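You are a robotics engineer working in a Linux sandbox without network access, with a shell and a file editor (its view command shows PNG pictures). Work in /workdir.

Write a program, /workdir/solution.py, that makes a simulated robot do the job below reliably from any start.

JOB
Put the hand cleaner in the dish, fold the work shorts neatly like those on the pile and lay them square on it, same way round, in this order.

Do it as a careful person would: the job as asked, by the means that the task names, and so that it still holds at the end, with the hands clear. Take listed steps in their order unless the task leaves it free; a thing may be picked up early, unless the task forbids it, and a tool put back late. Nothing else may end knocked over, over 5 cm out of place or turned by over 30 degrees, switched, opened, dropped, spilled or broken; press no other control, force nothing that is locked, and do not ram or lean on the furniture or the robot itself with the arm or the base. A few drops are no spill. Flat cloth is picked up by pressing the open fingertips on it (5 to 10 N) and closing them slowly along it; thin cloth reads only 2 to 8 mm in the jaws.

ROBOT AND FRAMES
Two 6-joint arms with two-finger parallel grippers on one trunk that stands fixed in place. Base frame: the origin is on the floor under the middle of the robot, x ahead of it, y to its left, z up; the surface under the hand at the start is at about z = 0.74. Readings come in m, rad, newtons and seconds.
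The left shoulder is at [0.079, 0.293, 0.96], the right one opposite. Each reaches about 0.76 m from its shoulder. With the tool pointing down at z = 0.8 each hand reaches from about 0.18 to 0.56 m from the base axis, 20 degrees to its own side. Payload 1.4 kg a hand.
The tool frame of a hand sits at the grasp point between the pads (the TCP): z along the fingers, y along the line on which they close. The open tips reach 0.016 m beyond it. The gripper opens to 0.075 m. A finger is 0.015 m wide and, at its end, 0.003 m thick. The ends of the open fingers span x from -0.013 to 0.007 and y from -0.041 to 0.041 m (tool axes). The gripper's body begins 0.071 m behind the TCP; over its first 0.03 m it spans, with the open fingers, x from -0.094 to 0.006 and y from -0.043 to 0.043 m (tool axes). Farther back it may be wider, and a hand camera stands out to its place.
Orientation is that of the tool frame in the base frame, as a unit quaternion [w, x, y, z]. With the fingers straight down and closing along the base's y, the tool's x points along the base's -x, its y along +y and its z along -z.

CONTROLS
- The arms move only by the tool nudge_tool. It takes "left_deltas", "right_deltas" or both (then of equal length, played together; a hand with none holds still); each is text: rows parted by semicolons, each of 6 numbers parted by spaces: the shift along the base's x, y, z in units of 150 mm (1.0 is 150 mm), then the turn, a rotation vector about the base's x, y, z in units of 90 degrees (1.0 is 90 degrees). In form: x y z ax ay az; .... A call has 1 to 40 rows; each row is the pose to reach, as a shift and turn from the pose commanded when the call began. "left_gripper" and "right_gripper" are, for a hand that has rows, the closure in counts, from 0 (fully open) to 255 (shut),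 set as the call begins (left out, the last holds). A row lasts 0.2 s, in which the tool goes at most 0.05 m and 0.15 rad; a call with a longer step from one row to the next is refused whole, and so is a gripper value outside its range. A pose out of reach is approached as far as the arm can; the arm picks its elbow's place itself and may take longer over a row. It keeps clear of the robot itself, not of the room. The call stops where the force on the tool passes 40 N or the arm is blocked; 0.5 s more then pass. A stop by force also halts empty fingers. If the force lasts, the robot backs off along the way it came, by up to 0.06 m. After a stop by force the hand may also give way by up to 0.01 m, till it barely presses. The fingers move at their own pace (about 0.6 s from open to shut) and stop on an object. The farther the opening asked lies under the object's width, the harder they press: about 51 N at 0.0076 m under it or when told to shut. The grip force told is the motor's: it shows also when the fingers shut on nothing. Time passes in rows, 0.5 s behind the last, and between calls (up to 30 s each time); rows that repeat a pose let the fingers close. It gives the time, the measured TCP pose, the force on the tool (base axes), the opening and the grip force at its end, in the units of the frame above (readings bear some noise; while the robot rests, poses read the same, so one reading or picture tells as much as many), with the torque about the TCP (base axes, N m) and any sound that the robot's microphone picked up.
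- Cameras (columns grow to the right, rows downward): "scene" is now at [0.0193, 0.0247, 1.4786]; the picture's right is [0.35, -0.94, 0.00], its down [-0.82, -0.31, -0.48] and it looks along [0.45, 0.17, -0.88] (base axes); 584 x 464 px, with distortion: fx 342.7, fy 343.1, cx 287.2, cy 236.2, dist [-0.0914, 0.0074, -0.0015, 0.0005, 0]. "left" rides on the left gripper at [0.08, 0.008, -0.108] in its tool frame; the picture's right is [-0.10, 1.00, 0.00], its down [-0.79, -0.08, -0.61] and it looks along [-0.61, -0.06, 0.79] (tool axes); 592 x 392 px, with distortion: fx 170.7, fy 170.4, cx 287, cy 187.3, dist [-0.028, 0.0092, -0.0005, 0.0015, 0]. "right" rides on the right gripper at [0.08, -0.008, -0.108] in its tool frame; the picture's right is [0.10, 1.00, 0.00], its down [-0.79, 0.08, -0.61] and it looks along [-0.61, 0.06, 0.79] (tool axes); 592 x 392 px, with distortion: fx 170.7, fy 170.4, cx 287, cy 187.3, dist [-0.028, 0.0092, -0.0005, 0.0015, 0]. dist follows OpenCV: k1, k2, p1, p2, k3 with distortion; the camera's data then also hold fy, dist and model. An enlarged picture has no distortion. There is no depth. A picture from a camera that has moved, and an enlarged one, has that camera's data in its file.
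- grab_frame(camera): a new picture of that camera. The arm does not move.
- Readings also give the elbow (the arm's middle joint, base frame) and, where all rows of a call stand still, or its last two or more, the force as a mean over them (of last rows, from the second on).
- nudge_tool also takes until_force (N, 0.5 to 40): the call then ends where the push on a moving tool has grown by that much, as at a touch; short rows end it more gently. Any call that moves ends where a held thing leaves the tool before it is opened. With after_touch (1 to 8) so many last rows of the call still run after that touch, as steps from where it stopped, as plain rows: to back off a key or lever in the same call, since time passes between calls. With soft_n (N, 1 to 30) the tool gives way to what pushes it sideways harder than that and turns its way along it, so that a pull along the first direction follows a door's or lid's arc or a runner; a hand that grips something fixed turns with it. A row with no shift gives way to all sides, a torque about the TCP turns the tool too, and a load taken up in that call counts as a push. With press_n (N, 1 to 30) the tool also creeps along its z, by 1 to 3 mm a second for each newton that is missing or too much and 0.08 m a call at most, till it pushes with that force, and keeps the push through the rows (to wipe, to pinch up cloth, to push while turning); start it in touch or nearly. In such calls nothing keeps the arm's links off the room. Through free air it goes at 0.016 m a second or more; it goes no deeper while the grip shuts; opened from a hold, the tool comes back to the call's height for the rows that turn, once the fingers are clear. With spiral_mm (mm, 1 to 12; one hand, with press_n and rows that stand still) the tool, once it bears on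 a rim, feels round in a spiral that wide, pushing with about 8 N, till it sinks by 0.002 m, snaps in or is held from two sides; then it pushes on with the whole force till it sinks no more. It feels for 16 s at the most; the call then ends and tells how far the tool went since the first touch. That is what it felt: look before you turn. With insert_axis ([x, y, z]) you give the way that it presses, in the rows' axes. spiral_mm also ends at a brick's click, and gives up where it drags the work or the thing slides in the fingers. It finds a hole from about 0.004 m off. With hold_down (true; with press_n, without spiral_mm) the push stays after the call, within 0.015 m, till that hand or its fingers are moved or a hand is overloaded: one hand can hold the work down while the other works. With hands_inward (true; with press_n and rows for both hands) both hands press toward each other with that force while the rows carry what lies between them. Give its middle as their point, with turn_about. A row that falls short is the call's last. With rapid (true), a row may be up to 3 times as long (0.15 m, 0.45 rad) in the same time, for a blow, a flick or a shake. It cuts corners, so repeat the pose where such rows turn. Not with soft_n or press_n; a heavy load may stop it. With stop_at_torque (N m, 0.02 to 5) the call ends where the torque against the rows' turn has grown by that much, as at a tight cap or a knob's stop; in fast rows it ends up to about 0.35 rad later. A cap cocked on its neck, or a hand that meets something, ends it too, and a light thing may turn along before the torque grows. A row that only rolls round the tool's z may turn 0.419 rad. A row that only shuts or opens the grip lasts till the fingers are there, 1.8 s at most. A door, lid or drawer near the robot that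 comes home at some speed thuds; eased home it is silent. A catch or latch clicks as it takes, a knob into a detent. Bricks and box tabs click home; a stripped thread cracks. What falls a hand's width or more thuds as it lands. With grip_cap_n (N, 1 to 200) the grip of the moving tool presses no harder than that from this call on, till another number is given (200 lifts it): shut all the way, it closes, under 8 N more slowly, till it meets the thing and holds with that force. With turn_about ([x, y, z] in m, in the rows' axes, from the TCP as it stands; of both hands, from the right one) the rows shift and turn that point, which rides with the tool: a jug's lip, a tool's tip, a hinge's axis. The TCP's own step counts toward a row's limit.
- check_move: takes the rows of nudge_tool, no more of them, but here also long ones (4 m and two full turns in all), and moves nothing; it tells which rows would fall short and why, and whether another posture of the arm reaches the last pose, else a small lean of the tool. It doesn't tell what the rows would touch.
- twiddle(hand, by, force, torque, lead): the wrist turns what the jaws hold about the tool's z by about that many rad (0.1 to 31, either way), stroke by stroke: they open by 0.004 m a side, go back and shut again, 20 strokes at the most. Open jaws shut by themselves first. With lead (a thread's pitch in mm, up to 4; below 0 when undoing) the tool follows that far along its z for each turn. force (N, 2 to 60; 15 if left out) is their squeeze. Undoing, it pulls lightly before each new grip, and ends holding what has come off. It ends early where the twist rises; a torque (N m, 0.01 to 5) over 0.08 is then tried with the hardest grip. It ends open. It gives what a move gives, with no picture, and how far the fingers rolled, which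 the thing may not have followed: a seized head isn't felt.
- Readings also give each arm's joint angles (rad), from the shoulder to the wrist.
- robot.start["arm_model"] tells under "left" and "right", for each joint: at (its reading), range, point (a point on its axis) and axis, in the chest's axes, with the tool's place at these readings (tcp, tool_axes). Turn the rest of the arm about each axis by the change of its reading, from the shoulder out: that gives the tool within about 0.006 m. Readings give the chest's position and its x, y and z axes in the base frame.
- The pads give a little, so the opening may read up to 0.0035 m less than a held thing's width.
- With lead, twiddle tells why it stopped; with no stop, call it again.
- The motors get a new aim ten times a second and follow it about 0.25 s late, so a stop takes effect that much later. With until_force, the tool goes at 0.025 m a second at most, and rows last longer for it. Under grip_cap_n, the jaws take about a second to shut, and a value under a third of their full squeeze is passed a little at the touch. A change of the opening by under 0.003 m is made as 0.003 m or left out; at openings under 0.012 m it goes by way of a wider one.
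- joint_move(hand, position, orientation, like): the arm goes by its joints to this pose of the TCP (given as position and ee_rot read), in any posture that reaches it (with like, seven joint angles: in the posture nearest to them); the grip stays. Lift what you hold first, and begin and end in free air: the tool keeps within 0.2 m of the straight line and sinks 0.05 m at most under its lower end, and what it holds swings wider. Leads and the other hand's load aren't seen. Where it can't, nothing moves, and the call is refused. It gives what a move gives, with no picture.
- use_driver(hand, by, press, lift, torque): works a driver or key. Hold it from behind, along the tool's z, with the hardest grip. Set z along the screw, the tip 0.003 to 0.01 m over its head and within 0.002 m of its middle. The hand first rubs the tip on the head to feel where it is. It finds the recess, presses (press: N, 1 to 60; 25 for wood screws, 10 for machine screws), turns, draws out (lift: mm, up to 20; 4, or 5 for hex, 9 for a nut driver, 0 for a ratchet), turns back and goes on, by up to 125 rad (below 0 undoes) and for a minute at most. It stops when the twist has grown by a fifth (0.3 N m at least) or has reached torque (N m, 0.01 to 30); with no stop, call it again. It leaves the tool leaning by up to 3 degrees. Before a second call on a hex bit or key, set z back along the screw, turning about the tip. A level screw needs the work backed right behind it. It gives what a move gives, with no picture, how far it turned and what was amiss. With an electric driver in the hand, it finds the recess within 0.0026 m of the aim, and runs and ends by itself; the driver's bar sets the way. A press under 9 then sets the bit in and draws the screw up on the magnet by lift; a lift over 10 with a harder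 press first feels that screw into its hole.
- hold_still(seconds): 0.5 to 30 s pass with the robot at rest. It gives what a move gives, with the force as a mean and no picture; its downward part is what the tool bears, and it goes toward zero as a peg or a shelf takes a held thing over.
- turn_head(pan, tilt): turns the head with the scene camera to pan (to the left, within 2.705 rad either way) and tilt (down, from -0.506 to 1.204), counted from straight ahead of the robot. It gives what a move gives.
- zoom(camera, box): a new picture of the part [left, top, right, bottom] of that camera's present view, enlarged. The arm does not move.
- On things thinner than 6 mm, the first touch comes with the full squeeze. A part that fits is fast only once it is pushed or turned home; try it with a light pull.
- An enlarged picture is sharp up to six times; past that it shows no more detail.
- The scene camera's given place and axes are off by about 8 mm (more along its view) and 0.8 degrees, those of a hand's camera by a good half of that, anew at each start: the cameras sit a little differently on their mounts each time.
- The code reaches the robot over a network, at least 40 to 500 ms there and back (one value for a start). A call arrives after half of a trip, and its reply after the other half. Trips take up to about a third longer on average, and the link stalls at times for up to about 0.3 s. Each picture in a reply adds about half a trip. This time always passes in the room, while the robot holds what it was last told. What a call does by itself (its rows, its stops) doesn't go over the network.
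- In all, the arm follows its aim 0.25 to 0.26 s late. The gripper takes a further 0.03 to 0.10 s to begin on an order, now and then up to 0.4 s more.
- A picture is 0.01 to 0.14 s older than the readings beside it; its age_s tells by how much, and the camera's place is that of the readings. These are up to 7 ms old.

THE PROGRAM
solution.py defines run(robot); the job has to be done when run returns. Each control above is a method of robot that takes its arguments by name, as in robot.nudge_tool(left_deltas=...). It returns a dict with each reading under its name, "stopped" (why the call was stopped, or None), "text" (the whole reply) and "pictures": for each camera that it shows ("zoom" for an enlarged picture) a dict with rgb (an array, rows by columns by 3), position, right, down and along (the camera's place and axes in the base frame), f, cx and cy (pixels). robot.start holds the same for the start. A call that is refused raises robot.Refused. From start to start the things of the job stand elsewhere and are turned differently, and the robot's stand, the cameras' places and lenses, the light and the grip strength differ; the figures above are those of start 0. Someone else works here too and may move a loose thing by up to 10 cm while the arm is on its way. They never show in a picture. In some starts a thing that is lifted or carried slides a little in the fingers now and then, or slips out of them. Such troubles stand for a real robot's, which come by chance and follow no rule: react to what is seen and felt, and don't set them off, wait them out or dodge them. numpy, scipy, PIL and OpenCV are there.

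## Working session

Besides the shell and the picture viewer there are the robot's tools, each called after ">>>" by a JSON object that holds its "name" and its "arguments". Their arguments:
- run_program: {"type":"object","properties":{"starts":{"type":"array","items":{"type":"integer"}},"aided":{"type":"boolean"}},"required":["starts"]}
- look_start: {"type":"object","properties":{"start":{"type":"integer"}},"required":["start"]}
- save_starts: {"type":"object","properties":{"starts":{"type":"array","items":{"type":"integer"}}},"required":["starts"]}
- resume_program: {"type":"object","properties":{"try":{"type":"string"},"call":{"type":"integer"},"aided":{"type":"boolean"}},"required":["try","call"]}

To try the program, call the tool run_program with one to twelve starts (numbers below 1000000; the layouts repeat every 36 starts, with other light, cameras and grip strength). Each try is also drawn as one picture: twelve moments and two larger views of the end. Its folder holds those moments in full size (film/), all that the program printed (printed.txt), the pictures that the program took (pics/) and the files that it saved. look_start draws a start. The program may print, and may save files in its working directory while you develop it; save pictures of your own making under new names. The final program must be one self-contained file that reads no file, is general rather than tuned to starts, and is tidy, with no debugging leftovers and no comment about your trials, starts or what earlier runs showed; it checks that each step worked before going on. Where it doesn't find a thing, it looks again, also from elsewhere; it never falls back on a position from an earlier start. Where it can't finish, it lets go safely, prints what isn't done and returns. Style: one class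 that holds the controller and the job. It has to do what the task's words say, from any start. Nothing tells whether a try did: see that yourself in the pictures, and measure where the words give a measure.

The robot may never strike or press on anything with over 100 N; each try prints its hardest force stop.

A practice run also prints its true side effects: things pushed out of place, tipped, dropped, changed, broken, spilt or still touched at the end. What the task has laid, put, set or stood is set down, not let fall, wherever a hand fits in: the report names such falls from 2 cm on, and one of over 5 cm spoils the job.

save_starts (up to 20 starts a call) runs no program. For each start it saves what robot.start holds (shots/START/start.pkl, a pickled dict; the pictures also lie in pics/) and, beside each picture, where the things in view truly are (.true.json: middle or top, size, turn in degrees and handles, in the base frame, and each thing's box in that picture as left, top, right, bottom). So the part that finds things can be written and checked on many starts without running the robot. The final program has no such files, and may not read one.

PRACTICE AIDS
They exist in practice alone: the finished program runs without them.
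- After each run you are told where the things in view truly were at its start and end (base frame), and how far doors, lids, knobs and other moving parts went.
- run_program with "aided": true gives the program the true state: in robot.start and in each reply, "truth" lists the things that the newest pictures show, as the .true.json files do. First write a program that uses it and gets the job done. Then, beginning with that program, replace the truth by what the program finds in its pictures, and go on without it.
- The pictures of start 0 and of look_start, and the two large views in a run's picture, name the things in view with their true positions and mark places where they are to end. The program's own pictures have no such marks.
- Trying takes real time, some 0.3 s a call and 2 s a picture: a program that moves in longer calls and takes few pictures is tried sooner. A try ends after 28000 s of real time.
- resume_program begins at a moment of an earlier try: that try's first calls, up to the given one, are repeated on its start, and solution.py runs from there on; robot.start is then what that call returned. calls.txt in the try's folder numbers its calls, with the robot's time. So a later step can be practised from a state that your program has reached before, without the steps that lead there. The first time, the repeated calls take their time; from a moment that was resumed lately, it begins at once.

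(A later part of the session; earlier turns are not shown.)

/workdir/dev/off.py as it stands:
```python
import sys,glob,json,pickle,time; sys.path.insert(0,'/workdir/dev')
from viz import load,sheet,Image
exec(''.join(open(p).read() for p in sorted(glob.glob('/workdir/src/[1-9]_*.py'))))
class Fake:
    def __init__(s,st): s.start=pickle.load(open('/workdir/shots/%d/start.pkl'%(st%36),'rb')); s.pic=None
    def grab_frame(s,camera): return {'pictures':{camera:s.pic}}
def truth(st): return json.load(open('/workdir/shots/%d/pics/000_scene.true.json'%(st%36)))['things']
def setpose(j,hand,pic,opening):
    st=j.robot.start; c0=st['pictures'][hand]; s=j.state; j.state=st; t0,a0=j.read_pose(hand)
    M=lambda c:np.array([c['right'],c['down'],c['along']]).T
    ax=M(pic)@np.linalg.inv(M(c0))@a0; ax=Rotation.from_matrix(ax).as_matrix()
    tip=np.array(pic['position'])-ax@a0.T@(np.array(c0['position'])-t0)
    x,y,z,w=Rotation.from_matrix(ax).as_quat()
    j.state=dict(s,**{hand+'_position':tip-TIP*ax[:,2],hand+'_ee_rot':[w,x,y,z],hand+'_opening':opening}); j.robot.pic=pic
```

```bash
cd /workdir; cat src/3_cloth.py
```

```text
    def survey(self):
        """Find the flat shorts and the pile, turning the head further where they don't show whole."""
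        self.park()
        for pan, tilt in ((0.08, 1.1), (0.28, 1.1), (-0.12, 1.1), (0.1, 0.9)):
            self.state = self.robot.turn_head(pan=pan, tilt=tilt)
            if not self.grips:
                self.head_error = np.zeros(6)
            self.look()
            if self.find_flat_shorts() and self.find_pile():
                self.map_cloth(0)
                return True
        return False

    def cloth_has_moved(self):
        """Whether the scene camera now shows cloth where its last picture showed none."""
        before = ndimage.binary_dilation(self.blue(self.scene), iterations=4)
        return (self.blue(self.look()) & ~before).sum() > 500

    def sides(self, frame, mask, u):
        """The v of a mask's left and right rim at each u of a frame, and nan where it has none."""
        v = np.arange(0.4, -0.45, -CELL)
        inside = self.lookup(mask.astype(float), np.array([self.spot(frame, each, v[:, None], 0) for each in u])) > 0.5
        rims = np.array([v[inside.argmax(1)], v[::-1][inside[:, ::-1].argmax(1)]])
        return np.where(inside.any(1), rims, np.nan)

    def find_waist_rims(self):
        """The v of the waistband's left and right end while the left half is being turned over, or None."""
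        view = self.look()
        u, v = np.moveaxis(self.local(self.shorts, GRID), -1, 0)
        cloth = self.top_view(view, self.blue(view), CLOTH_TOP + 0.008) > 0.5
        parts = self.blobs(cloth & (u > 0.36) & (u < 0.55) & (np.abs(v + 0.08) < 0.2), 0.008 / CELL ** 2)
        if not parts:
            return None
        left, right = self.sides(self.shorts, parts[0], np.percentile(u[parts[0]], 95) - [0.02, 0.03]).mean(1)
        return (left, right) if 0.17 < left - right < 0.27 else None

    def find_halved_shorts(self):
        """Fit the lower half of the shorts anew, which slides but hardly turns, and find the crease near v = 0."""
        self.look()
        self.find_pile()
        self.map_cloth(0.012)
        if self.shorts_mask.sum() < 0.08 / CELL ** 2:
            return False
        points = self.land(self.scene["position"], self.cloth_edges(self.scene), CLOTH_TOP)
        points = points[self.lookup(self.landmarks[0][0], points) < 0.008]
        middle = self.local(self.shorts, GRID[self.shorts_mask]).mean(0)
        frame = self.shifted(self.shorts, middle[0] - 0.227, middle[1] + 0.143)
        points = points[self.local(frame, points)[:, 1] < -0.14]
        for noise in (0.02, 0.002):
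            frame = optimize.least_squares(
                lambda x: np.arcsinh(self.off_polygon(OUTLINE, self.local(x, points)) / noise), frame,
                x_scale=[0.01, 0.01, 1], loss="cauchy").x
        if abs(frame[2] - self.shorts[2]) < 5:
            frame = self.shifted(self.shifted(frame, FOLD_AT, -0.2, self.shorts[2] - frame[2]), -FOLD_AT, 0.2)
        u = np.arange(0.23, 0.44, 0.02)
        crease = self.sides(frame, self.shorts_mask, u)[0] + FOLD_ROLL
        if not np.all(np.abs(crease) < 0.06):
            return False
        self.shorts, self.crease = frame, np.polyval(np.polyfit(u, crease, 1), FOLD_AT)
        return True

    def find_waistband(self):
        """The (u, v) of the left corner of the waistband where it shows beyond the pile, or None."""
        view = self.look()
        u, v = self.local(self.pile, GRID[self.top_view(view, self.blue(view), PILE_TOP + 0.023) > 0.5]).T
        beyond = (u > FOLDED_LENGTH - 0.014) & (u < 0.38) & (v > -0.26) & (v < 0.1)
        return np.percentile([u[beyond], v[beyond]], 99, axis=1) if beyond.sum() > 40 else None

    # ------------------------------------------------------------------- cloth

    @staticmethod
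    def above(goals, height):
        return {hand: (tip + height * UP, axes) for hand, (tip, axes) in goals.items()}

    def approach(self, goals):
        """Bring the open hands from their parking places to above these poses."""
        paths = {}
        for hand, (tip, axes) in goals.items():
            side = 1 if hand == "left" else -1
            paths[hand] = [(tip + [0.03, 0.02 * side, 0.13], axes), (tip + 0.06 * UP, axes)]
            if self.pose(hand)[0][2] > 1.1:
                paths[hand].insert(0, (np.array([0.38, 0.32 * side, 1.0]), self.attitude(0, 25)))
        self.move(paths, opening=WIDE)

    def gauge(self, goals):
        """The errors of the hands' readings at these poses, as their cameras show them over the flat shorts."""
        self.approach(goals)
        for hand in goals:
            self.locate(hand)
        self.rise(goals, 0.06)
        return {hand: (self.shift[hand], self.skew[hand]) for hand in goals}

    def recall(self, errors):
        for hand, (shift, skew) in errors.items():
            self.shift[hand], self.skew[hand] = shift, skew

    def pinch(self, goals, opening, force, even=False):
        """Press the open fingertips on the cloth, close them along it and lift it a little.

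        A pressed arm strains outwards. For an even draw from both sides it is held back, and the fingers go slowly.
        """
        press = dict(press_n=force, insert_axis=[0, 0, -1])
        self.move(self.above(goals, 0.016), 0.12, opening)
        self.settle(self.above(goals, 0.014))
        self.grips.update({hand: self.local(self.shorts, self.pose(hand)[0]) for hand in goals})
        self.move({hand: [(tip - 0.003 * UP, axes),
                          (tip - 0.0012 * force * (UP + even * self.along(self.bearing(hand, tip)[0])), axes)]
                   for hand, (tip, axes) in goals.items()}, 0.04)
        self.stay(goals, 3, **press)
        if even:
            self.stay(goals, 8, 0.0, grip_cap_n=7, **press)
        self.stay(goals, 2, 0.0, grip_cap_n=200, **press)
        if min(self.state[hand + "_grip_force"] for hand in goals) < 25:
            self.stay(goals, 2, 0.0, grip_cap_n=45)
        self.rise(goals, 0.03, 0.1)

    def holds(self, hands, least=ONE_PLY):
        return all(self.opening(hand) > least for hand in hands)

    def let_go(self, hands):
        """Open the fingers a little, draw them out of the cloth lengthwise and lift them. True if they came clear."""
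        self.stay(hands, 2, 0.028)
        poses = {hand: self.pose(hand) for hand in hands}
        for ahead in (0, 0.015, 0.035):
            self.move({hand: [(tip - 0.045 * axes[:, 2] + rise, axes) for rise in ([ahead, 0, 0], [0.04, 0, 0.04])]
                       for hand, (tip, axes) in poses.items()}, 0.12)
            if all(self.pose(hand)[0][2] > tip[2] + 0.045 for hand, (tip, _) in poses.items()):
                return True
        return False

    def hem_pose(self, u, v, z, lean=30):
        """A pose of the left hand over the leg: its camera clear of the robot, and leant as far as reach allows."""
        place = self.spot(self.shorts, u, v, z)
        lean = min(lean, np.interp(self.bearing("left", place)[1], [0.35, 0.58], [30, -21]))
        return place, self.attitude(self.shorts[2], np.interp(place[0], [0.2, 0.3], [-30, 0]), lean)

    def turn_over(self, start, end, errors):
        """Peel the left half over by its hem corner, low and in a bow towards the waist, so that this rolls along.

        The waist lags behind; drawing the corner back towards the robot brings it over as far as is wanted.
        """
        bow = [self.hem_pose(FLIP_AT + 0.1 * np.sin(angle), start * np.cos(angle),
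                             TABLE + 0.017 + 0.075 * np.sin(angle), min(30, 38 * angle))
               for angle in np.radians([30, 45, 60, 90, 120, 140])]
        self.move({"left": bow}, 0.15)
        self.recall(errors)
        u, lower_rim = FLIP_AT + 0.018, None
        for _ in range(4):
            goal = {"left": self.hem_pose(u, end, TABLE + 0.06)}
            self.move(goal, 0.1)
            self.settle(goal, 0.005)
            rims = self.find_waist_rims()
            if rims is None:
                lag = u - FLIP_AT + 0.012
            else:
                lower_rim = lower_rim or rims[1]
                lag = 2 * (rims[0] - lower_rim - HALVED_WAIST)
            if lag < 0.012 or not self.holds(["left"]):
                break
            u = max(u - min((lag - 0.006) / 1.3, 0.025), FLIP_AT - 0.04)
        self.unroll_hem(u, end)

    def unroll_hem(self, u, v):
        """Give the cloth slack, open the fingers a little and draw them off outwards, which lays the held edge flat."""
        slack = {"left": self.hem_pose(u, v + 0.015, TABLE + 0.027)}
        self.move(slack, 0.08)
        self.settle(slack, 0.005)
        self.stay(slack, 2, 0.028)
        self.move({"left": [self.hem_pose(u + ahead, v - out, TABLE + height) for ahead, out, height in (
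            (0, 0.035, 0.038), (0, 0.052, 0.08), (0.05, 0.052, 0.11))]}, 0.08)

    def halve_shorts(self):
        """Lay the left half of the shorts on the right one."""
        for opening, least in ((0.05, TWO_PLIES), (0.056, ONE_PLY), (0.06, ONE_PLY), (0.06, ONE_PLY)):
            width = self.half_width(FLIP_AT)
            end = opening + 0.006 - width
            landing = self.gauge({"left": self.hem_pose(0.1, end, CLOTH_TOP + 0.01)})
            self.shift["right"] = self.shift["left"]
            self.across = self.gauge(self.fold_grips())
            self.park(["right"])
            edge = self.sides(self.shorts, self.shorts_mask, [FLIP_AT])[0, 0]
            middle = (edge if abs(edge - width) > 0.004 else width) + 0.001 - opening / 2
            grip = {"left": (self.spot(self.shorts, FLIP_AT, middle, CLOTH_TOP), self.attitude(self.shorts[2]))}
            self.approach(grip)
            if not self.cloth_has_moved():
                self.locate("left")
                self.pinch(grip, opening, 12)
                if self.holds(grip, least):
                    self.turn_over(middle, end, landing)
                    self.park()
                    if self.find_halved_shorts():
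                        return True
                else:
                    self.move(self.above(grip, 0.012), 0.1)
                    self.stay(grip, 2, opening)
                    self.rise(grip, 0.06)
            if not self.survey():
                break
        return False

    def fold_grips(self):
        """The poses in which the hands pinch the halved shorts where they are to be folded across."""
        left, right = max(self.crease, -0.005) - 0.04, max(0, 1.4 * self.crease - 0.006) - 0.258
        left, right = (self.spot(self.shorts, FOLD_AT, v, CLOTH_TOP + 0.006) for v in (left, right))
        stretch = np.interp(self.bearing("right", right)[1], [0.53, 0.59], [0, -28])
        return {"left": (left, self.attitude(self.shorts[2] - 90, 8, -1.5)),
                "right": (right, self.attitude(self.shorts[2] - 90, stretch, -1.5))}

    def take_fold(self):
        """Pinch all plies of the halved shorts with both hands."""
        self.recall(self.across)
        for _ in range(4):
            goals = self.fold_grips()
            self.approach(goals)
            if not self.cloth_has_moved():
                break
            self.park()
            if not self.find_halved_shorts():
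                return False
        for opening, force in ((0.058, 15), (0.066, 17), (WIDE, 19)):
            self.pinch(goals, opening, force, even=True)
            self.rise(goals, 0.03, 0.1)
            goals = {hand: (tip + 0.006 * self.along(self.shorts[2] + 90) * (hand == "right"), axes)
                     for hand, (tip, axes) in goals.items() if not self.holds([hand], FOUR_PLIES)}
            if not goals:
                return True
            self.move(self.above(goals, 0.016), 0.1)
        return False

    def span(self, frame, z, lean, pitches):
        """Poses in which the hands hold the fold along a frame's v axis: taut, but not pulling against each other."""
        way = self.pose("left")[0] - self.pose("right")[0]
        whole, present = self.grips["left"][1] - self.grips["right"][1] + 0.004, np.linalg.norm(way)
        pull = min(-way @ self.state["left_ft_force"], way @ self.state["right_ft_force"]) / present
        apart = np.clip(present + np.clip(0.001 * (5 - pull), -0.01, 0.004), whole - 0.04, whole)
        return {hand: (self.spot(frame, 0, self.grips["left"][1] - v, z), self.attitude(frame[2] - 90, pitch, lean))
                for hand, v, pitch in zip(HANDS, (0, apart), pitches)}

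    def drape(self, target, pitch):
        """Lift the shorts till both ends hang from the fold, and lay them out on the pile from its far side."""
        start = self.shifted(self.shorts, np.mean([grip[0] for grip in self.grips.values()]))
        over = self.shifted(target, 0.18)
        way = [(start, 0.88, 10, 0), (start, 1.05, 45, 0), ((start + over) / 2, 1.05, 52, 0.5), (over, 1.05, 60, 1)]
        way += [(self.shifted(target, u), z, lean, 1) for u, z, lean in (
            (0.3, 1.05, 70), (0.3, 1.05, 70), (0.295, 1.0, 70), (0.265, 0.955, 65), (0.2, 0.915, 50), (0.14, 0.87, 35),
            (0.095, 0.825, 15))]
        for frame, z, lean, share in way:
            pitches = 8 + share * (pitch - 8), share * np.interp(z, [0.8, 0.95], [10, 0])
            self.move(self.span(frame, z, lean, pitches), 0.15 if z > 1.04 else 0.1)
            if not self.holds(HANDS):
                return False
        return True

    def drag(self, frame, pitch):
        """Draw the fold to a frame just over the pile, the hands leant towards the robot as far as its body allows."""
        lean = self.lean_at(min(self.spot(frame, 0, self.grips[hand][1], 0)[0] for hand in HANDS))
        for _ in range(4):
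            while lean > -20 and self.meets_body(self.span(frame, PILE_TOP + 0.025, lean, (pitch, 10))):
                lean -= 4
            goals = self.span(frame, PILE_TOP + 0.025, lean, (pitch, 10))
            if max(self.miss(hand, goal) for hand, goal in goals.items()) < 0.005:
                break
            if not self.move(goals, 0.06):
                return False
        return True

    @staticmethod
    def lean_at(x):
        """How far a hand low over the pile can lean towards the robot."""
        return np.interp(x, [0.18, 0.205, 0.24, 0.29], [-18, -3, 15, 35])

    def square_up(self, target, pitch):
        """Draw the shorts towards the robot, and straight, till the waistband lies on the pile's far edge."""
        frame = self.shifted(target, 0.058)
        self.drag(frame, pitch)
        for step in range(4):
            corner = self.find_waistband()
            near = self.local(self.pile, self.spot(frame, 0, self.crease - FOLD_ROLL, 0))
            pull = near[0] - 0.04 if corner is None else corner[0] - FOLDED_LENGTH - 0.001
            pull = min(pull, 0.025, near[0] - 0.008)
            if pull < 0.005:
                break
            turn = aside = 0
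            if step == 0 and pull > 0.012 and corner is not None and abs(corner[1] - near[1]) < 0.04:
                turn = np.clip(-0.5 * (corner[1] - near[1]) / 0.25, -pull / 0.3, pull / 0.3)
                aside = np.clip(-(corner[1] + near[1]) / 2 - 0.125 * turn, -0.8 * pull, 0.8 * pull)
            frame = self.shifted(frame, -pull - 0.1 * turn, aside, np.degrees(turn))
            if not self.drag(frame, pitch):
                break

    def smooth_fold(self, pitch):
        """Let go, tip the crests that the fingers leave over towards the robot, and press them down."""
        way, starts, ends = self.along(self.pile[2]), {}, {}
        for hand, tilt in zip(HANDS, (pitch, 10)):
            place = np.r_[self.pose(hand)[0][:2], PILE_TOP + 0.012] - 0.016 * way
            axes = self.attitude(self.pile[2] - 90, tilt, self.lean_at(place[0]) - 5)
            starts[hand], ends[hand] = (place + 0.035 * way + 0.03 * UP, axes), (place, axes)
        self.rise(HANDS, -0.008, 0.06)
        if not self.let_go(HANDS):
            return
        self.move(self.above(starts, 0.02), 0.15, 0.004)
        self.settle(starts, 0.004)
        self.move(ends, 0.05)
        self.stay(HANDS, 4, press_n=8, insert_axis=[0, 0, -1])
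        self.move({hand: (self.pose(hand)[0] + [0.008, 0, 0.07], self.pose(hand)[1]) for hand in HANDS}, 0.1)

    def stack_shorts(self):
        """Fold the halved shorts across and lay them on the pile."""
        if not self.take_fold():
            return False
        target = self.shifted(self.pile, 0, FOLD_ROLL - self.crease - 0.006)
        reach = self.bearing("left", self.spot(target, 0.05, self.grips["left"][1], 0))[1]
        pitch = np.interp(reach, [0.46, 0.6], [15, 36])
        if not self.drape(target, pitch):
            return False
        self.square_up(target, pitch)
        self.smooth_fold(pitch)
        self.move({"left": (np.array([0.38, 0.1, 0.95]), self.attitude(-50, 20)),
                   "right": (self.pose("right")[0] + [0.08, 0.03, 0.08], self.attitude(-45, 10))})
        self.park()
        return True
```

```bash
cd /workdir; cat src/5_run.py src/9_main.py; cat dev/build.sh; cat dev/f1.py
```

```text
    # --------------------------------------------------------------------- job

    def give_up(self):
        """Lower what the hands still hold to what lies under it, let go and take the hands clear."""
        hands = [hand for hand in HANDS if self.state[hand + "_grip_force"] > 10 and self.holds([hand])]
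        goals = {hand: self.pose(hand) for hand in hands}
        for tip, _ in goals.values():
            tip[2] = min(tip[2], 0.025 + (PILE_TOP if self.lookup(self.distances(self.pile_mask), tip[None]) < 0.02 else TABLE))
        if hands:
            self.move(goals, 0.08)
            self.let_go(hands)
        self.park()

    def run(self):
        steps = [(self.put_jar_in_dish, "putting the hand cleaner in the dish"),
                 (self.halve_shorts, "folding the shorts lengthwise"),
                 (self.stack_shorts, "folding the shorts across and laying them on the pile")]
        while steps:
            try:
                if not steps[0][0]():
                    break
            except self.robot.Refused as refusal:
                print("Refused:", refusal)
                break
            steps.pop(0)
        if steps:
            print("Not done: " + "; ".join(name for _, name in steps))
            self.give_up()
        else:
            print("Done.")


def run(robot):
    Job(robot).run()
#!/bin/bash
cd /workdir; cat src/[1-8]_*.py dev/expbase.py dev/$1.py > solution.py; python -m py_compile solution.py && echo built
def run(robot):
    Dev(Count(robot)).run()
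```

```bash
cd /workdir; cat dev/expbase.py; cat dev/e25.py; cat dev/res.py
```

```text
import pickle as _pk, json as _js, os as _os
def _I(a): return ' '.join('%d'%v for v in np.round(np.ravel(a)*1000))
class Dev(Job):
    def __init__(s, robot, load=None):
        if load:
            s.__dict__.update(_pk.load(open(load,'rb'))); s.robot=robot; s.state=robot.start
        else:
            Job.__init__(s, robot); s.truths()
    def truths(s):
        T=s.robot.start.get('truth',[]); c=[t for t in T if 'own_corners' in t]
        def far(i):
            U=_js.load(open('/workdir/shots/%d/pics/000_scene.true.json'%i))['things']; D={t['name']:t for t in U if 'centre' in t and not t['name'].startswith('folded')}
            p=_pk.load(open('/workdir/shots/%d/start.pkl'%i,'rb'))
            return sum(np.abs(np.array(t['centre'])-D[t['name']]['centre']).sum() for t in T if t['name'] in D and 'centre' in t)+0.1*np.abs(np.array(p['left_position'])-s.robot.start['left_position']).sum()+0.1*np.abs(np.array(p['right_position'])-s.robot.start['right_position']).sum()
        s.layout=min(range(36),key=far); U=_js.load(open('/workdir/shots/%d/pics/000_scene.true.json'%s.layout))['things']
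        C=np.array([t for t in U if 'own_corners' in t][0]['own_corners'])[:,:2]; h=(C[0]+C[1])/2; w=(C[2]+C[3])/2; s.tf=np.r_[h,np.degrees(np.arctan2(*(w-h)[::-1]))]
        pl=max([t for t in U if t['name'].startswith('folded')],key=lambda t:t['centre'][2]); f=np.r_[pl['centre'][:2],pl['yaw']+90]; s.pf=np.r_[s.spot(f,-0.139,0.158,0)[:2],f[2]]
    def save(s,name):
        open(name+'.stamp','w').write(_js.dumps(list(s.state['left_joint angles'])+list(s.state['right_joint angles'])+list(s.state['left_ft_force'])+[s.state['time_s']/100]))
        _pk.dump({k:v for k,v in s.__dict__.items() if k not in ('robot','state')},open(name+'.pkl','wb'))
        print(' [%s %d]'%(name,s.robot.n),end='')
    def send(s,*a,**k):
        Job.send(s,*a,**k)
        for l in s.state['text'].split('\n'):
            if not l.startswith(('time_s','left_','right_','chest','head pan','left joints','right joints','hardest press','stops so far')): print(' !%d'%s.robot.n,l[:1]+('B' if 'body' in l else 'R') if 'out of reach' in l else l[:120],end=';')
    def note(s,tag,hands=HANDS):
        print(' %s '%tag+' | '.join('%s z%d op%.1f'%(_I(s.local(s.pile if tag[0]=='u' else s.shorts,s.pose(h)[0])),s.pose(h)[0][2]*1000,s.opening(h)*1000) for h in hands),end=';')
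    def locate(s,hand):
        ok=Job.locate(s,hand)
        if not ok: print(' loc',hand,'FAILED',end=';')
        return ok
    def cloth_has_moved(s):
        before = ndimage.binary_dilation(s.blue(s.scene), iterations=4); r=Job.cloth_has_moved(s)
        n=(s.blue(s.scene)&~before).sum(); n>200 and print(' new%d'%n,end=';'); return r
    def stay(s,hands,rows,opening=None,**k):
        w=lambda:' | '.join('%d,%.1f'%(s.local(s.shorts,s.pose(h)[0])[0]*1000,np.degrees(np.arcsin(s.pose(h)[1][2,1]))) for h in hands)
        two='press_n' in k and k['press_n']>10 and len(hands)==2
        Job.stay(s,hands,rows,opening,**k)

    def pinch(s,goals,*a,**k):
        Job.pinch(s,goals,*a,**k); print(' pinch',' '.join('%.1f'%(s.opening(h)*1000) for h in goals),end=';')
    def find_waist_rims(s):
        r=Job.find_waist_rims(s); print(' rim',r and _I(r[0]-r[1]),end=''); return r
    def find_waistband(s):
        r=Job.find_waistband(s); print(' band',r if r is None else _I(r),'at',_I(s.local(s.pile,np.array([s.pose(h)[0] for h in HANDS]))),end=';'); return r
    def put_jar_in_dish(s):
        r=Job.put_jar_in_dish(s); print('layout',s.layout,'jar',r,end=';'); s.save('jar'); return r
    def halve_shorts(s):
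        r=Job.halve_shorts(s); s.halved(); print(' crease',_I(s.crease),end=';'); s.save('half'); return r
    def take_fold(s):
        r=Job.take_fold(s); s.nspan=0
        if r:
            P,t=s.corners(s.zoom())
            if P is not None: print(' drawn',_I((s.local(s.lower,P)-s.before)[[1,2,4],0]),end=';')
        s.save('held'); return r
    def span(s,*a):
        s.nspan=getattr(s,'nspan',99)+1
        if s.nspan==-5:
            P,t=s.corners(s.robot.zoom(camera='scene',box=[200,100,583,400]))
            if P is not None:
                T=np.array([s.pose(h)[0] for h in HANDS]); e=T[0]-T[1]; d=np.linalg.norm(e); e/=d; Q=P-T[1]; al=Q@e
                print('\n HANG drop',_I(np.linalg.norm(Q-al[:,None]*e,axis=1)),'along',_I(al),'apart %d'%(d*1000),end=';')
        return Job.span(s,*a)
    def smooth_fold(s,*a):
        Job.smooth_fold(s,*a)
    def square_up(s,*a):
        s.save('draped'); Job.square_up(s,*a); s.save('square')
    def stack_shorts(s):
        r=Job.stack_shorts(s); s.result(); return r
    def side(s):
        g=(s.spot(s.pile,0.075,0.07,0.80),s.attitude(s.pile[2]-90,38)); s.move({'left':[(np.array([0.38,0.3,1.0]),s.attitude(0,25)),(g[0]+[0.03,0.05,0.1],g[1]),g]},opening=WIDE)
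        v=s.peer('left'); p=s.project(v,s.spot(s.pile,0.03,-0.1,0.79)); s.robot.zoom(camera='left',box=[int(p[0]-75),int(p[1]-45),int(p[0]+75),int(p[1]+45)]); s.rise(['left'],0.1)
    def corners(s,r):
        c=[t for t in r.get('truth',[]) if 'own_corners' in t]
        return (np.array(c[0]['own_corners']+[c[0]['neck']]),c[0]) if c else (None,None)
    def halved(s):
        """truth of the top half in the lower half's frame, and that frame against the one seen"""
        P,t=s.corners(s.zoom())
        if P is None: return
        way=P[2,:2]-P[1,:2]; yaw=np.degrees(np.arctan2(way[1],way[0])-np.arctan2(0.120,0.485)); f=np.r_[s.spot(np.r_[P[1,:2],yaw],0,0.317,0)[:2],yaw]
        s.lower=f; L=s.before=s.local(f,P); print('\n HALF hem',_I(L[0]-L[1]),'waist',_I(L[3]-L[2]),'top',t['top_z'],end=';')
    def zoom(s,frame=None,u=0.24,v=-0.15,r=0.34):
        c=s.spot(s.shorts if frame is None else frame,u,v,0.75); p=s.project(s.scene,c+r*np.array([[0.8,1,0],[0.8,-1,0],[-0.8,1,0],[-0.8,-1,0]]))
        lo,hi=np.maximum(p.min(0),0),np.minimum(p.max(0),[583,463])
        return s.robot.zoom(camera='scene',box=[int(lo[0]),int(lo[1]),int(hi[0]),int(hi[1])])
    def result(s):
        P,t=s.corners(s.zoom(s.pile,0.15,-0.16,0.28))
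        if P is not None:
            L=s.local(s.pf,P); print(' RESULT hems',_I(L[0]),'/',_I(L[1]),'waists',_I(L[3]),'/',_I(L[2]),'neck',_I(L[4]),'top',t['top_z'],'m',_I((0.485-L[2,0]+L[1,0])/2),'dif',_I(L[2,1]-L[1,1]))
    def snap(s,u): pass
    def variant(s,tag):
        for k in range(999):
            try: _os.makedirs('/workdir/dev/count/%s/%d'%(tag,k)); return k
            except FileExistsError: pass
class Count:
    def __init__(s,r,n=0): s.r=r; s.start=r.start; s.Refused=r.Refused; s.n=n
    def __getattr__(s,k):
        f=getattr(s.r,k)
        def g(**kw):
            s.n+=1; return f(**kw)
        return g
np.set_printoptions(precision=3,suppress=True)

def resumed(robot,cls):
    import glob
    r=robot.start; me=np.array(list(r['left_joint angles'])+list(r['right_joint angles'])+list(r['left_ft_force'])+[r['time_s']/100]); w=np.r_[np.ones(14),0.002,0.002,0.002,1]
    p=min(glob.glob('/workdir/runs/*/*.stamp'),key=lambda p:np.abs(w*(np.array(_js.load(open(p)))-me)).sum())
    print('from',p[14:-6],end=';'); return cls(Count(robot),load=p[:-6]+'.pkl')

VARIANTS=[dict(),dict(fixed=0.006)]
TAG='e25a'
class E(Dev):
    def probe(s,tag):
        P,t=s.corners(s.robot.zoom(camera='scene',box=[100,100,583,440]))
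        T=np.array([s.pose(h)[0] for h in HANDS]); e=T[0]-T[1]; d=np.linalg.norm(e); e/=d
        if P is not None: print('\n %s ap%d pull%d,%d hem'%(tag,d*1000,-e@s.state['left_ft_force'],e@s.state['right_ft_force']),_I(s.local(s.pf,P[1])),_I(P[1,2]),'waist',_I(s.local(s.pf,P[2])),_I(P[2,2]),'neck',_I(s.local(s.pf,P[4])),_I(P[4,2]),end='')
    def span(s,frame,z,lean,pitches):
        s.nspan+=1
        if s.nspan in (7,9,10,12): s.probe('s%d'%s.nspan)
        g=Job.span(s,frame,z,lean,pitches)
        if 'fixed' in s.V:
            apart=s.grips["left"][1]-s.grips["right"][1]-s.V['fixed']
            g['right']=(s.spot(frame,0,s.grips['left'][1]-apart,z),g['right'][1])
        return g
    def take_fold(s):
        s.nspan=0; return True
    def save(s,n): pass
    def stack_shorts(s):
        s.V=VARIANTS[s.variant(TAG+str(s.layout))%len(VARIANTS)]; print(s.V,end='')
        Dev.stack_shorts(s)
def run(robot):
    resumed(robot,E).stack_shorts()
# top views of the last zoom of each try in the true pile frame: res.py prefix [index]
import sys,glob,os,pickle,re; sys.path.insert(0,'/workdir/dev')
from off import *
from viz import proj
from k5 import frames
def topview(d,path,z=0.785,res=0.001):
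    st=int(re.search(r'start(\d+)',d).group(1)); j=Job(Fake(st)); S,P=frames(j,st)
    c=load(path[:-4]); pk=sorted(glob.glob(d+'/*.pkl'))
    if pk:
        e=pickle.load(open(pk[0],'rb'))['head_error']; c=j.moved(c,j.turn(e[:3]),e[3:],c['position'])
    U,V=np.meshgrid(np.arange(0.36,-0.06,-res),np.arange(0.06,-0.38,-res),indexing='ij')
    uv=proj(c,j.spot(P,U[...,None],V[...,None],z)).astype(np.float32)
    im=cv2.remap(c['rgb'],uv[...,0],uv[...,1],cv2.INTER_LINEAR); im=(255*(im/255.)**0.65).astype(np.uint8)
    q=lambda u,v:(int((0.06-v)/res),int((0.36-u)/res))
    cv2.rectangle(im,q(0,0),q(0.278,-0.317),(255,255,0),1)
    cv2.putText(im,d.split('/')[-1],(4,14),0,0.5,(255,0,0),1)
    return im
if __name__=='__main__':
    ds=[d for p in sys.argv[1].split(',') for d in sorted(glob.glob('/workdir/runs/%s*'%p),key=os.path.getmtime)]; sel=sys.argv[2] if len(sys.argv)>2 else '-1:'
    ims=[topview(d,p) for d in ds for p in eval('sorted(glob.glob(d+"/pics/*zoom.png"))[%s]'%sel)]
    sheet(ims,'/workdir/pics/a.png',min(len(ims),int(sys.argv[3]) if len(sys.argv)>3 else 4),float(sys.argv[4]) if len(sys.argv)>4 else 1.0)
```

```bash
cd /workdir; cat src/2_vision.py src/4_jar.py
```

```text
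    # ------------------------------------------------------------------ vision

    def prepare(self, picture):
        """A picture with its blueness (tint, 0 on what is grey) and brightness."""
        view = {key: np.array(value) if isinstance(value, list) else value for key, value in picture.items()}
        smooth = cv2.GaussianBlur(view["rgb"].astype(np.float32), (0, 0), 0.6)
        tint, light = np.log((smooth[..., 2] + 10) / (smooth[..., 0] + 10)), smooth.mean(2)
        grey = tint[(light > min(100, np.percentile(light, 70))) & (tint < 0.06)]
        view.update(tint=tint - (np.median(grey) if grey.size else 0), light=light)
        return view

    @staticmethod
    def moved(view, turn, shift, about):
        axes = {key: turn @ view[key] for key in ("right", "down", "along")}
        return dict(view, position=about + shift + turn @ (view["position"] - about), **axes)

    @staticmethod
    def lens(view):
        return np.array([[view["f"], 0, view["cx"]], [0, view["fy"], view["cy"]], [0, 0, 1]]), view["dist"]

    @staticmethod
    def project(view, points):
        offset = points - view["position"]
        depth = np.maximum(offset @ view["along"], 1e-3)
        x, y = (np.clip(offset @ view[axis] / depth, -2.4, 2.4) for axis in ("right", "down"))
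        k1, k2, p1, p2, k3 = view["dist"]
        r = x * x + y * y
        gain = 1 + r * (k1 + r * (k2 + r * k3))
        return np.stack([view["cx"] + view["f"] * (x * gain + 2 * p1 * x * y + p2 * (r + 2 * x * x)),
                         view["cy"] + view["fy"] * (y * gain + 2 * p2 * x * y + p1 * (r + 2 * y * y))], -1)

    def rays(self, view, pixels):
        flat = cv2.undistortPoints(np.array(pixels, float).reshape(-1, 1, 2), *self.lens(view))[:, 0]
        return flat[:, :1] * view["right"] + flat[:, 1:] * view["down"] + view["along"]

    @staticmethod
    def land(origin, rays, z):
        return origin + rays * (z - origin[2]) / np.minimum(rays[:, 2:], -1e-3)

    def top_view(self, view, image, z):
        pixels = self.project(view, np.dstack([GRID, np.full(GRID.shape[:2], z)])).astype(np.float32)
        return cv2.remap(image.astype(np.float32), pixels[..., 0], pixels[..., 1], cv2.INTER_LINEAR)

    @staticmethod
    def lookup(field, points):
        cells = np.moveaxis((points[..., :2] - GRID[0, 0]) / CELL, -1, 0)
        return ndimage.map_coordinates(field, cells, order=1, mode="nearest")

    @staticmethod
    def distances(mask):
        """The distance from a mask's rim, negative within it."""
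        outside, inside = ndimage.distance_transform_edt(~mask), ndimage.distance_transform_edt(mask)
        return CELL * np.where(mask, 0.5 - inside, outside - 0.5)

    @staticmethod
    def off_polygon(polygon, points):
        """The distance from a clockwise polygon, negative within it."""
        sides, offsets = np.roll(polygon, -1, 0) - polygon, points[:, None] - polygon
        share = np.clip((offsets * sides).sum(-1) / (sides * sides).sum(-1), 0, 1)
        gaps = np.linalg.norm(offsets - share[..., None] * sides, axis=-1)
        side, each = gaps.argmin(1), np.arange(len(points))
        cross = sides[side, 0] * offsets[each, side, 1] - sides[side, 1] * offsets[each, side, 0]
        return gaps[each, side] * np.sign(cross)

    @staticmethod
    def blobs(mask, least):
        """The connected parts of a mask, largest first."""
        labels, _ = ndimage.label(mask)
        sizes = np.bincount(labels.ravel())
        return [labels == k for k in np.argsort(-sizes) if k and sizes[k] >= least]

    @staticmethod
    def blue(view):
        return ndimage.binary_opening((view["tint"] > 0.18) & (view["light"] > 30), iterations=2)

    def cloth_edges(self, view):
        """Rays to where blue cloth ends against the bright table."""
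        level = view["tint"] - 0.17
        bright = ndimage.maximum_filter(np.where(level < -0.08, view["light"], 0), 5)
        wanted = ndimage.binary_dilation(self.blue(view), iterations=2) & (bright > 0.55 * np.percentile(bright, 95))
        pixels = []
        for down, right in ((0, 1), (1, 0)):
            here, there = level[:-1, :-1], np.roll(level, (-down, -right), (0, 1))[:-1, :-1]
            row, column = np.nonzero((here * there < 0) & wanted[:-1, :-1])
            share = here[row, column] / (here - there)[row, column]
            pixels.append(np.c_[column + share * right, row + share * down])
        pixels = np.concatenate(pixels)
        return self.rays(view, pixels) if len(pixels) else np.zeros((0, 3))

    def look(self):
        """A new, corrected picture of the scene camera."""
        view = self.prepare(self.robot.grab_frame(camera="scene")["pictures"]["scene"])
        self.scene = self.moved(view, self.turn(self.head_error[:3]), self.head_error[3:], view["position"])
        return self.scene

    def find_flat_shorts(self):
        """Fit the shorts' outline. Till they are handled, it also shows the scene camera's error in tilt and height."""
        view = self.scene
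        doubt, slack = (0.02, 0.008) if self.grips else (1, 0.003)
        parts = self.blobs(self.top_view(view, self.blue(view), CLOTH_TOP) > 0.5, 0.15 / CELL ** 2)
        if not parts:
            return False
        rays = self.cloth_edges(view)
        rays = rays[self.lookup(self.distances(parts[0]), self.land(view["position"], rays, CLOTH_TOP)) < 0.01][::3]

        def misses(x):
            points = self.land(view["position"] + x[3:6], rays @ self.turn(x[:3]).T, CLOTH_TOP)
            return self.off_polygon(OUTLINE, self.local(x[6:9], points)) - x[9]

        centre = GRID[parts[0]].mean(0)
        x = min((np.r_[np.zeros(6), centre - 0.22 * self.along(yaw)[:2], yaw, 0] for yaw in range(-180, 180, 10)),
                key=lambda guess: np.minimum(np.abs(misses(guess)), 0.05).sum())
        for noise in (0.02, 0.002):
            x = optimize.least_squares(
                lambda x: np.r_[np.arcsinh(misses(x) / noise), x[:6] / np.repeat([0.014, 0.009], 3) / doubt,
                                x[9] / 0.0005], x, x_scale=[0.01] * 8 + [1, 0.001]).x
        if np.percentile(np.abs(misses(x)), 70) > slack:
            return False
        self.shorts = x[6:9]
        self.head_error += x[:6]
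        self.scene = self.moved(view, self.turn(x[:3]), x[3:6], view["position"])
        return True

    def find_pile(self):
        """The frame of the pile's top garment: its near left corner, and the way to its waistband."""
        cloth = self.blue(self.scene) | ndimage.binary_dilation(self.orange(self.scene))
        low, high = (self.top_view(self.scene, cloth, z) > 0.5 for z in (CLOTH_TOP, PILE_TOP))
        flat = self.local(self.shorts, GRID)
        flat = (flat[..., 0] > -0.02) & (np.abs(flat[..., 1]) < self.half_width(flat[..., 0]) + 0.008)
        parts = [part for part in self.blobs(low & high & ~flat, 0.04 / CELL ** 2) if part.sum() < 0.11 / CELL ** 2]
        if not parts:
            return False
        footprint = ndimage.binary_fill_holes(parts[0])
        columns = np.nonzero(footprint.any(0))[0]
        columns = columns[int(0.5 * len(columns)):int(0.9 * len(columns))]
        far = GRID[len(GRID) - 1 - footprint[::-1, columns].argmax(0), columns]
        yaw = -np.degrees(np.arctan(np.polyfit(far[:, 1], far[:, 0], 1)[0]))
        frame = np.r_[far.mean(0), yaw]
        u, v = self.local(frame, GRID[footprint]).T
        self.pile = np.r_[self.spot(frame, -FOLDED_LENGTH + 0.004, v[np.abs(u + 0.1) < 0.05].max(), 0)[:2], yaw]
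        self.pile_mask = footprint
        return True

    @staticmethod
    def half_width(u):
        return np.interp(u, HALF[4:-2, 0], HALF[4:-2, 1])

    def line_image(self, view):
        """The sharp edges of grey things, each as the cosine and sine of twice its direction; shadows drop out."""
        down, right = np.gradient(view["light"] / np.percentile(view["light"], 90))
        steep = np.hypot(down, right)
        sharp = np.clip((steep - ndimage.grey_opening(steep, 5)) / 0.02, 0, 1)
        sharp[ndimage.binary_dilation(self.blue(view) | self.orange(view), iterations=3)] = 0
        twice = 2 * np.arctan2(right, -down)
        return np.dstack([sharp * np.cos(twice), sharp * np.sin(twice)]).astype(np.float32)

    def find_dish(self, view, near, radius, doubt):
        """The middle of the dish's floor: where its model, tried all about a place, lies best on the edges seen.

        The camera's height may be off by doubt, and its tilt by five times as many radians.
        """
        outward = np.array([[1, 0], [0, 1], [-1, 0], [0, -1]])
        square = outward[:, None] + np.linspace(-0.8, 0.8, 7)[:, None] * outward[:, None, ::-1]
        model = np.array([np.dstack([square * (DISH_HALF - inset), np.full((4, 7), z - DISH_FLOOR)])
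                          for inset, z in ((0.001, DISH_RIM), (0.001, TABLE), (0.007, DISH_FLOOR + 0.002))])

        def scores(x, lines):
            axes = (Rotation.from_rotvec(x[:, 3:] * [1, 1, 0]) * Rotation.from_rotvec(x[:, 3:] * [0, 0, 1])).as_matrix()
            pixels = self.project(view, x[:, None, :3] + model.reshape(-1, 3) @ axes.transpose(0, 2, 1))
            seen = cv2.remap(lines, pixels.astype(np.float32), None, cv2.INTER_LINEAR).reshape(-1, 3, 4, 7, 2).mean(3)
            way = (pixels[:, 6::7] - pixels[:, ::7]).reshape(-1, 3, 4, 2)
            twice = 2 * np.arctan2(way[..., 1], way[..., 0])
            rim, foot, floor = np.moveaxis(seen[..., 0] * np.cos(twice) + seen[..., 1] * np.sin(twice), 1, 0)
            facing = ((view["position"] - x[:, :3])[:, None] @ axes[..., :2] @ outward.T)[:, 0] > 0.05
            sides = np.sqrt(np.maximum(rim + np.where(facing, foot, floor), 0) / 2 + 0.01)
            edge_on = np.maximum(np.cos(twice[:, 0] - np.roll(twice[:, 0], 1, 1)).mean(1) - 0.4, 0)
            unlikely = (((x[:, 2:5] - [DISH_FLOOR, 0, 0]) / doubt / [1, 5, 5]) ** 2).sum(1)
            return sides.mean(1) - edge_on - 0.01 * unlikely

        random, lines = np.random.default_rng(0), self.line_image(view)
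        x = np.r_[near[:2], DISH_FLOOR, 0, 0, 0] + random.uniform(-1, 1, (30000, 6)) * [
            radius, radius, doubt, 5 * doubt, 5 * doubt, np.pi]
        pixel = np.linalg.norm(near - view["position"]) / view["f"]
        for step in np.geomspace(0.007, 0.0007, 14):
            x = x[np.argsort(-scores(x, cv2.GaussianBlur(lines, (0, 0), 0.5 + 0.6 * step / pixel)))[:200]]
            noise = step * np.array([1, 1, 50 * doubt, 400 * doubt, 400 * doubt, 20])
            x = np.r_[x, np.repeat(x, 12, 0) + noise * random.normal(size=(2400, 6))]
        return x[0] if scores(x[:1], lines)[0] > 0.63 else None

    @staticmethod
    def orange(view):
        return ndimage.binary_opening(view["tint"] < np.where(view["rgb"][..., 0] > 235, -0.25, -0.55))

    def find_jar(self, view, z, slack):
        """The foot of the hand cleaner, from its orange outline; its height is z, give or take slack."""
        parts = [part for part in self.blobs(self.orange(view), 60)[:4] if np.percentile(view["tint"][part], 25) < -1]
        if not parts:
            return None
        pixels = np.argwhere(parts[0])[:, ::-1]
        model = np.r_[JAR_RADIUS * RING, (JAR_RADIUS + 0.001) * RING + JAR_HEIGHT * UP]
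        ray = self.rays(view, pixels.mean(0))[0]
        guess = view["position"] + ray * view["f"] * 0.055 / np.sqrt(len(pixels)) - JAR_HEIGHT / 2 * UP
        extents = (pixels @ RING[:, :2].T).max(0) + 0.3
        return optimize.least_squares(
            lambda foot: np.r_[np.arcsinh((self.project(view, foot + model) @ RING[:, :2].T).max(0) - extents),
                               3 * (foot[2] - z) / slack], guess, x_scale=0.01).x

    def fit_mount(self, hand, view):
        """Learn the error of a hand camera's place from where it shows the open fingertips."""
        tip, axes = self.read_pose(hand)
        ends = np.array([tip + axes @ [0.007, side * (self.opening(hand) / 2 + 0.0025), 0] for side in (-1, 1)])
        dark = (np.abs(view["tint"] + 0.1) < 0.3) & (view["light"] < 0.55 * np.percentile(view["light"], 92))
        seen = []
        for u, v in self.project(view, ends).round().astype(int):
            window = ndimage.binary_opening(dark[v - 20:v + 31, u - 20:u + 21], np.ones((2, 2)))
            fingers = [part for part in self.blobs(window, 30) if part[-1].any() and not part[0].any()]
            if not fingers:
                return
            row, column = np.nonzero(fingers[0])
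            seen.append([column[row <= row.min() + 2].mean() + u - 20, row.min() + v - 20.5])
        fit = optimize.least_squares(lambda x: np.r_[(self.project(view, ends - axes @ x) - seen).ravel(), x / 0.005],
                                     np.zeros(3), x_scale=0.01)
        if fit.cost < 8:
            self.mount[hand] = fit.x

    def peer(self, hand):
        """A new picture of a hand's camera, placed where that hand is believed to be."""
        view = self.prepare(self.robot.grab_frame(camera=hand)["pictures"][hand])
        if self.mount[hand] is None and self.opening(hand) > 0.07:
            self.fit_mount(hand, view)
        tip, axes = self.read_pose(hand)
        if self.mount[hand] is not None:
            view["position"] = view["position"] + axes @ self.mount[hand]
        return self.moved(view, axes @ self.skew[hand] @ axes.T, self.shift[hand], tip)

    def map_cloth(self, thickness):
        """Note the outlines of the pile and of the shorts, as thick as given, for the hands to find their way by."""
        blue = self.blue(self.scene)
        levels = (CLOTH_TOP, CLOTH_TOP + thickness)
        shorts = np.all([self.top_view(self.scene, blue, z) > 0.5 for z in levels], 0)
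        shorts &= ~ndimage.binary_dilation(self.pile_mask, iterations=8)
        self.shorts_mask = (self.blobs(shorts, 1) or [shorts])[0]
        self.landmarks = [(self.distances(self.shorts_mask), levels),
                          (self.distances(self.pile_mask), (CLOTH_TOP, PILE_TOP - 0.004))]
        light = self.top_view(self.scene, np.where(blue, 255, self.scene["light"]), CLOTH_TOP)
        self.hidden = ndimage.binary_dilation((light < 0.5 * np.percentile(light[light < 250], 90))
                                              & (GRID[..., 0] < 0.24), iterations=8).astype(float)

    def locate(self, hand):
        """Find where a hand truly is, by laying the cloth's edges in its picture on those of the scene camera."""
        view = self.peer(hand)
        tip, axes = self.pose(hand)
        lever, rays = view["position"] - tip, self.cloth_edges(view)
        points = self.land(view["position"], rays, CLOTH_TOP)
        ranges = np.linalg.norm(points - view["position"], axis=1)
        keep = np.nonzero((ranges < 0.55) & (self.lookup(self.hidden, points) < 0.5))[0]
        if len(keep) < 60:
            return False
        keep = keep[::1 + len(keep) // 300]
        rays, noise = rays[keep], 0.001 + 0.005 * ranges[keep] ** 2 / (view["position"][2] - TABLE)

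        def misses(x):
            turn = self.turn(x[:3])
            origin, turned = tip + x[3:] + turn @ lever, rays @ turn.T
            return np.min([self.lookup(field, self.land(origin, turned, z))
                           for field, levels in self.landmarks for z in levels], 0) / noise

        def cost(x, blur):
            lost = misses(x) / blur
            return np.r_[0.3 * np.sign(lost) * np.sqrt(np.log1p(lost ** 2)), x[:3] / 0.06, x[3:5] / 0.015,
                         (x[5] + self.shift[hand][2]) / 0.004]

        fits = []
        for roll, pitch in ((0, 0), (0.07, 0), (-0.07, 0), (0, 0.07), (0, -0.07)):
            x = np.r_[roll, pitch, np.zeros(4)]
            for blur in (8, 3, 1):
                x = optimize.least_squares(cost, x, args=(blur,), x_scale=[0.05] * 3 + [0.01] * 3, max_nfev=25).x
            fits.append((np.mean(np.abs(misses(x)) < 2), x))
            if fits[-1][0] > 0.92:
                break
        share, x = min(fits, key=lambda fit: np.sum(cost(fit[1], 1) ** 2))
        if share < 0.7:
            return False
        self.shift[hand] = self.shift[hand] + x[3:]
        self.skew[hand] = self.read_pose(hand)[1].T @ self.turn(x[:3]) @ axes
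        return True


    # ------------------------------------------------------------ hand cleaner

    def jar_and_dish(self):
        """The hand cleaner's foot and the dish's floor in the last scene picture, each None if it doesn't show."""
        foot = self.find_jar(self.scene, PILE_TOP, 1e-4)
        if foot is not None and self.lookup(self.distances(self.pile_mask), foot[None])[0] > -0.005:
            foot = self.find_jar(self.scene, DISH_FLOOR, 1e-4)
        dish = self.find_dish(self.scene, self.spot(self.pile, 0.38, -0.03, DISH_FLOOR), 0.27, 0.001)
        return foot, None if dish is None else dish[:3]

    def take_jar(self, foot, pitch):
        """Grip the hand cleaner from above and behind, led by the hand's camera, and lift it off."""
        gap = 0.06
        self.move({"right": (np.array([0.38, -0.31, 1.02]), self.attitude(0, 30))}, opening=WIDE)
        for _ in range(8):
            bearing, distance = self.bearing("right", foot)
            axes = self.attitude(bearing - np.interp(distance, [0.24, 0.38], [55, 0]), pitch)
            goal = {"right": (foot + (JAR_GRIP + 0.8 * gap) * UP + (TIP - 0.003 - gap) * axes[:, 2], axes)}
            self.move(goal, 0.2 if gap > 0.05 else 0.08)
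            self.settle(goal, 0.003 + 0.1 * gap)
            expected, foot = foot, self.find_jar(self.peer("right"), foot[2], 0.03)
            if foot is None:
                return False
            if np.linalg.norm(foot - expected) > 0.014 + 0.4 * gap:
                gap = 0.06
                self.rise(["right"], 0.04)
            elif gap:
                gap = 0.035 if gap > 0.05 else 0
            else:
                self.stay(["right"], 3, 0.0)
                self.rise(["right"], 0.025, 0.08)
                return self.holds_jar()
        return False

    def holds_jar(self):
        return 0.04 < self.opening("right") < 0.062

    def carry_jar(self, goal, axes, held, speed):
        """Take the hand cleaner's foot to a place in short legs, which keep the arm's sag small."""
        tip, start = self.pose("right")
        for pose in self.subdivide({"right": [(tip, start), (goal - axes @ held, axes)]}, 0.13, 1)["right"]:
            self.move({"right": pose}, speed)
            if not self.holds_jar():
                return False
        self.settle({"right": pose}, 0.004)
        return self.holds_jar()

    def jar_in_hand(self, view):
        """The held hand cleaner's foot from the fingertips, in tool axes."""
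        tip, axes = self.pose("right")
        foot = self.find_jar(view, tip[2] - 0.025, 0.05)
        return axes.T @ (-0.025 * UP if foot is None else foot - tip)

    def stand_jar(self, dish, pitch):
        """Carry the hand cleaner low to the dish, aim anew by the hand's camera and set it on the dish's floor."""
        held = self.jar_in_hand(self.peer("right"))
        for _ in range(4):
            bearing, distance = self.bearing("right", dish)
            axes = self.attitude(bearing, pitch)
            short = np.interp(distance, [0.68, 0.71], [0, 0.006]) * self.along(bearing)
            if not self.carry_jar(dish - short + 0.055 * UP, axes, held, 0.12):
                return False
            view, tip = self.peer("right"), self.pose("right")[0]
            held, seen = self.jar_in_hand(view), self.find_dish(view, dish, 0.11, 0.012)
            if seen is None:
                return False
            expected, dish = dish, tip + self.turn(-seen[3:] * [1, 1, 0]) @ (seen[:3] - tip)
            if np.linalg.norm(dish - expected) > 0.035:
                continue
            if not self.carry_jar(dish - short + 0.028 * UP, axes, held, 0.06):
                return False
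            for _ in range(2):
                self.move({"right": (dish - short - 0.005 * UP - axes @ held, axes)}, 0.04)
                tip, reached = self.pose("right")
                height = (tip + reached @ held - dish)[2]
                if height < 0.001:
                    break
            if height < 0.011:
                return True
            self.rise(["right"], 0.03)
        return False

    def put_jar_in_dish(self):
        for _ in range(6):
            if not self.survey():
                return False
            foot, self.dish = self.jar_and_dish()
            if foot is None or self.dish is None:
                return False
            if np.linalg.norm(foot - self.dish) < 0.022:
                return True
            pitch = np.interp(self.bearing("right", self.dish)[1], [0.52, 0.6, 0.66, 0.71], [25, 35, 48, 58])
            if self.take_jar(foot, min(pitch, 50)):
                tip, axes = self.pose("right")
                if not self.stand_jar(self.dish, pitch) and self.holds_jar():
                    self.move({"right": (tip + 0.01 * UP, axes)}, 0.1)
                    self.move({"right": (tip - 0.027 * UP, axes)}, 0.04)
            self.stay(["right"], 3, 0.07)
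            tip, axes = self.pose("right")
            self.move({"right": (tip + 0.05 * UP - 0.05 * axes[:, 2], axes)}, 0.1)
        return False
```

```bash
cd /workdir; ls runs | tail -12; for d in runs/092* runs/093*; do echo == $d; cat $d/printed.txt | cut -c1-1800; tail -22 $d/calls.txt | cut -c1-200; done
```

```text
090_start26
090_start3
090_start4
090_start5
091_start17
091_start20
091_start21
091_start24
091_start26
091_start3
092_start20
093_start20
== runs/092_start20
from 091_start20/held;{}
 s7 ap204 pull-2,5 hem 279 -341 885 waist 295 -225 823 neck 355 -61 823
 s9 ap201 pull4,0 hem 256 -338 790 waist 271 -225 741 neck 330 -54 741
 s10 ap194 pull4,4 hem 220 -344 761 waist 286 -231 741 neck 324 -48 741
 s12 ap190 pull-2,6 hem 212 -338 758 waist 289 -228 744 neck 319 -37 747 band 297 -14 at 64 -41 60 -229; !32 lB; !32 stopped in row 3 (left hand): the arm was blocked; the commanded pose is now the measured one; RESULT hems 185 -310 / 216 -329 waists 287 -199 / 290 -204 neck 293 -10 top 0.802 m 205 dif 124
89 147.1 s check_move
90 148.1 s nudge_tool
91 148.3 s check_move
92 148.6 s check_move
93 149.6 s nudge_tool
94 149.8 s grab_frame
95 150.3 s check_move
96 150.6 s check_move
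97 150.8 s check_move
98 151.1 s check_move
99 153.1 s nudge_tool
100 154.0 s nudge_tool
101 160.0 s nudge_tool
102 161.8 s nudge_tool
103 162.9 s nudge_tool
104 164.1 s nudge_tool
105 165.9 s nudge_tool
106 167.4 s nudge_tool
107 169.0 s nudge_tool
108 171.7 s nudge_tool
109 175.5 s nudge_tool
110 175.8 s zoom
== runs/093_start20
from 091_start20/held;{'fixed': 0.006}
 s7 ap203 pull4,4 hem 294 -344 887 waist 294 -228 825 neck 355 -66 824
 s9 ap201 pull6,6 hem 255 -340 792 waist 272 -225 741 neck 329 -54 742
 s10 ap194 pull12,6 hem 221 -343 752 waist 289 -230 741 neck 321 -45 741
 s12 ap192 pull5,7 hem 217 -339 745 waist 291 -229 742 neck 319 -37 754 !20 stopped in row 2 (left hand): the arm was blocked; the commanded pose is now the measured one; band 295 -18 at 68 -59 60 -229; band 269 -66 at 36 -38 36 -230; RESULT hems 190 -323 / 200 -328 waists 264 -201 / 271 -204 neck 270 -11 top 0.802 m 207 dif 125
92 150.4 s check_move
93 150.7 s check_move
94 152.1 s nudge_tool
95 152.4 s check_move
96 152.6 s check_move
97 153.8 s nudge_tool
98 154.1 s check_move
99 155.3 s nudge_tool
100 155.6 s grab_frame
101 156.8 s nudge_tool
102 158.2 s nudge_tool
103 160.0 s nudge_tool
104 161.8 s nudge_tool
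105 163.2 s nudge_tool
106 164.4 s nudge_tool
107 165.3 s nudge_tool
108 167.2 s nudge_tool
109 168.8 s nudge_tool
110 170.3 s nudge_tool
111 172.9 s nudge_tool
112 176.9 s nudge_tool
113 177.2 s zoom
```

```bash
cd /workdir; ls runs/092_start20 runs/092_start20/film | head -40; cat runs/092_start20/report* 2>/dev/null | head -30
```

```text
runs/092_start20:
calls.txt
film
film.png
pics
printed.txt
solution.py

runs/092_start20/film:
00_0s.png
01_11s.png
02_28s.png
03_39s.png
04_53s.png
05_75s.png
06_89s.png
07_105s.png
08_123s.png
09_139s.png
10_160s.png
11_176s.png
```

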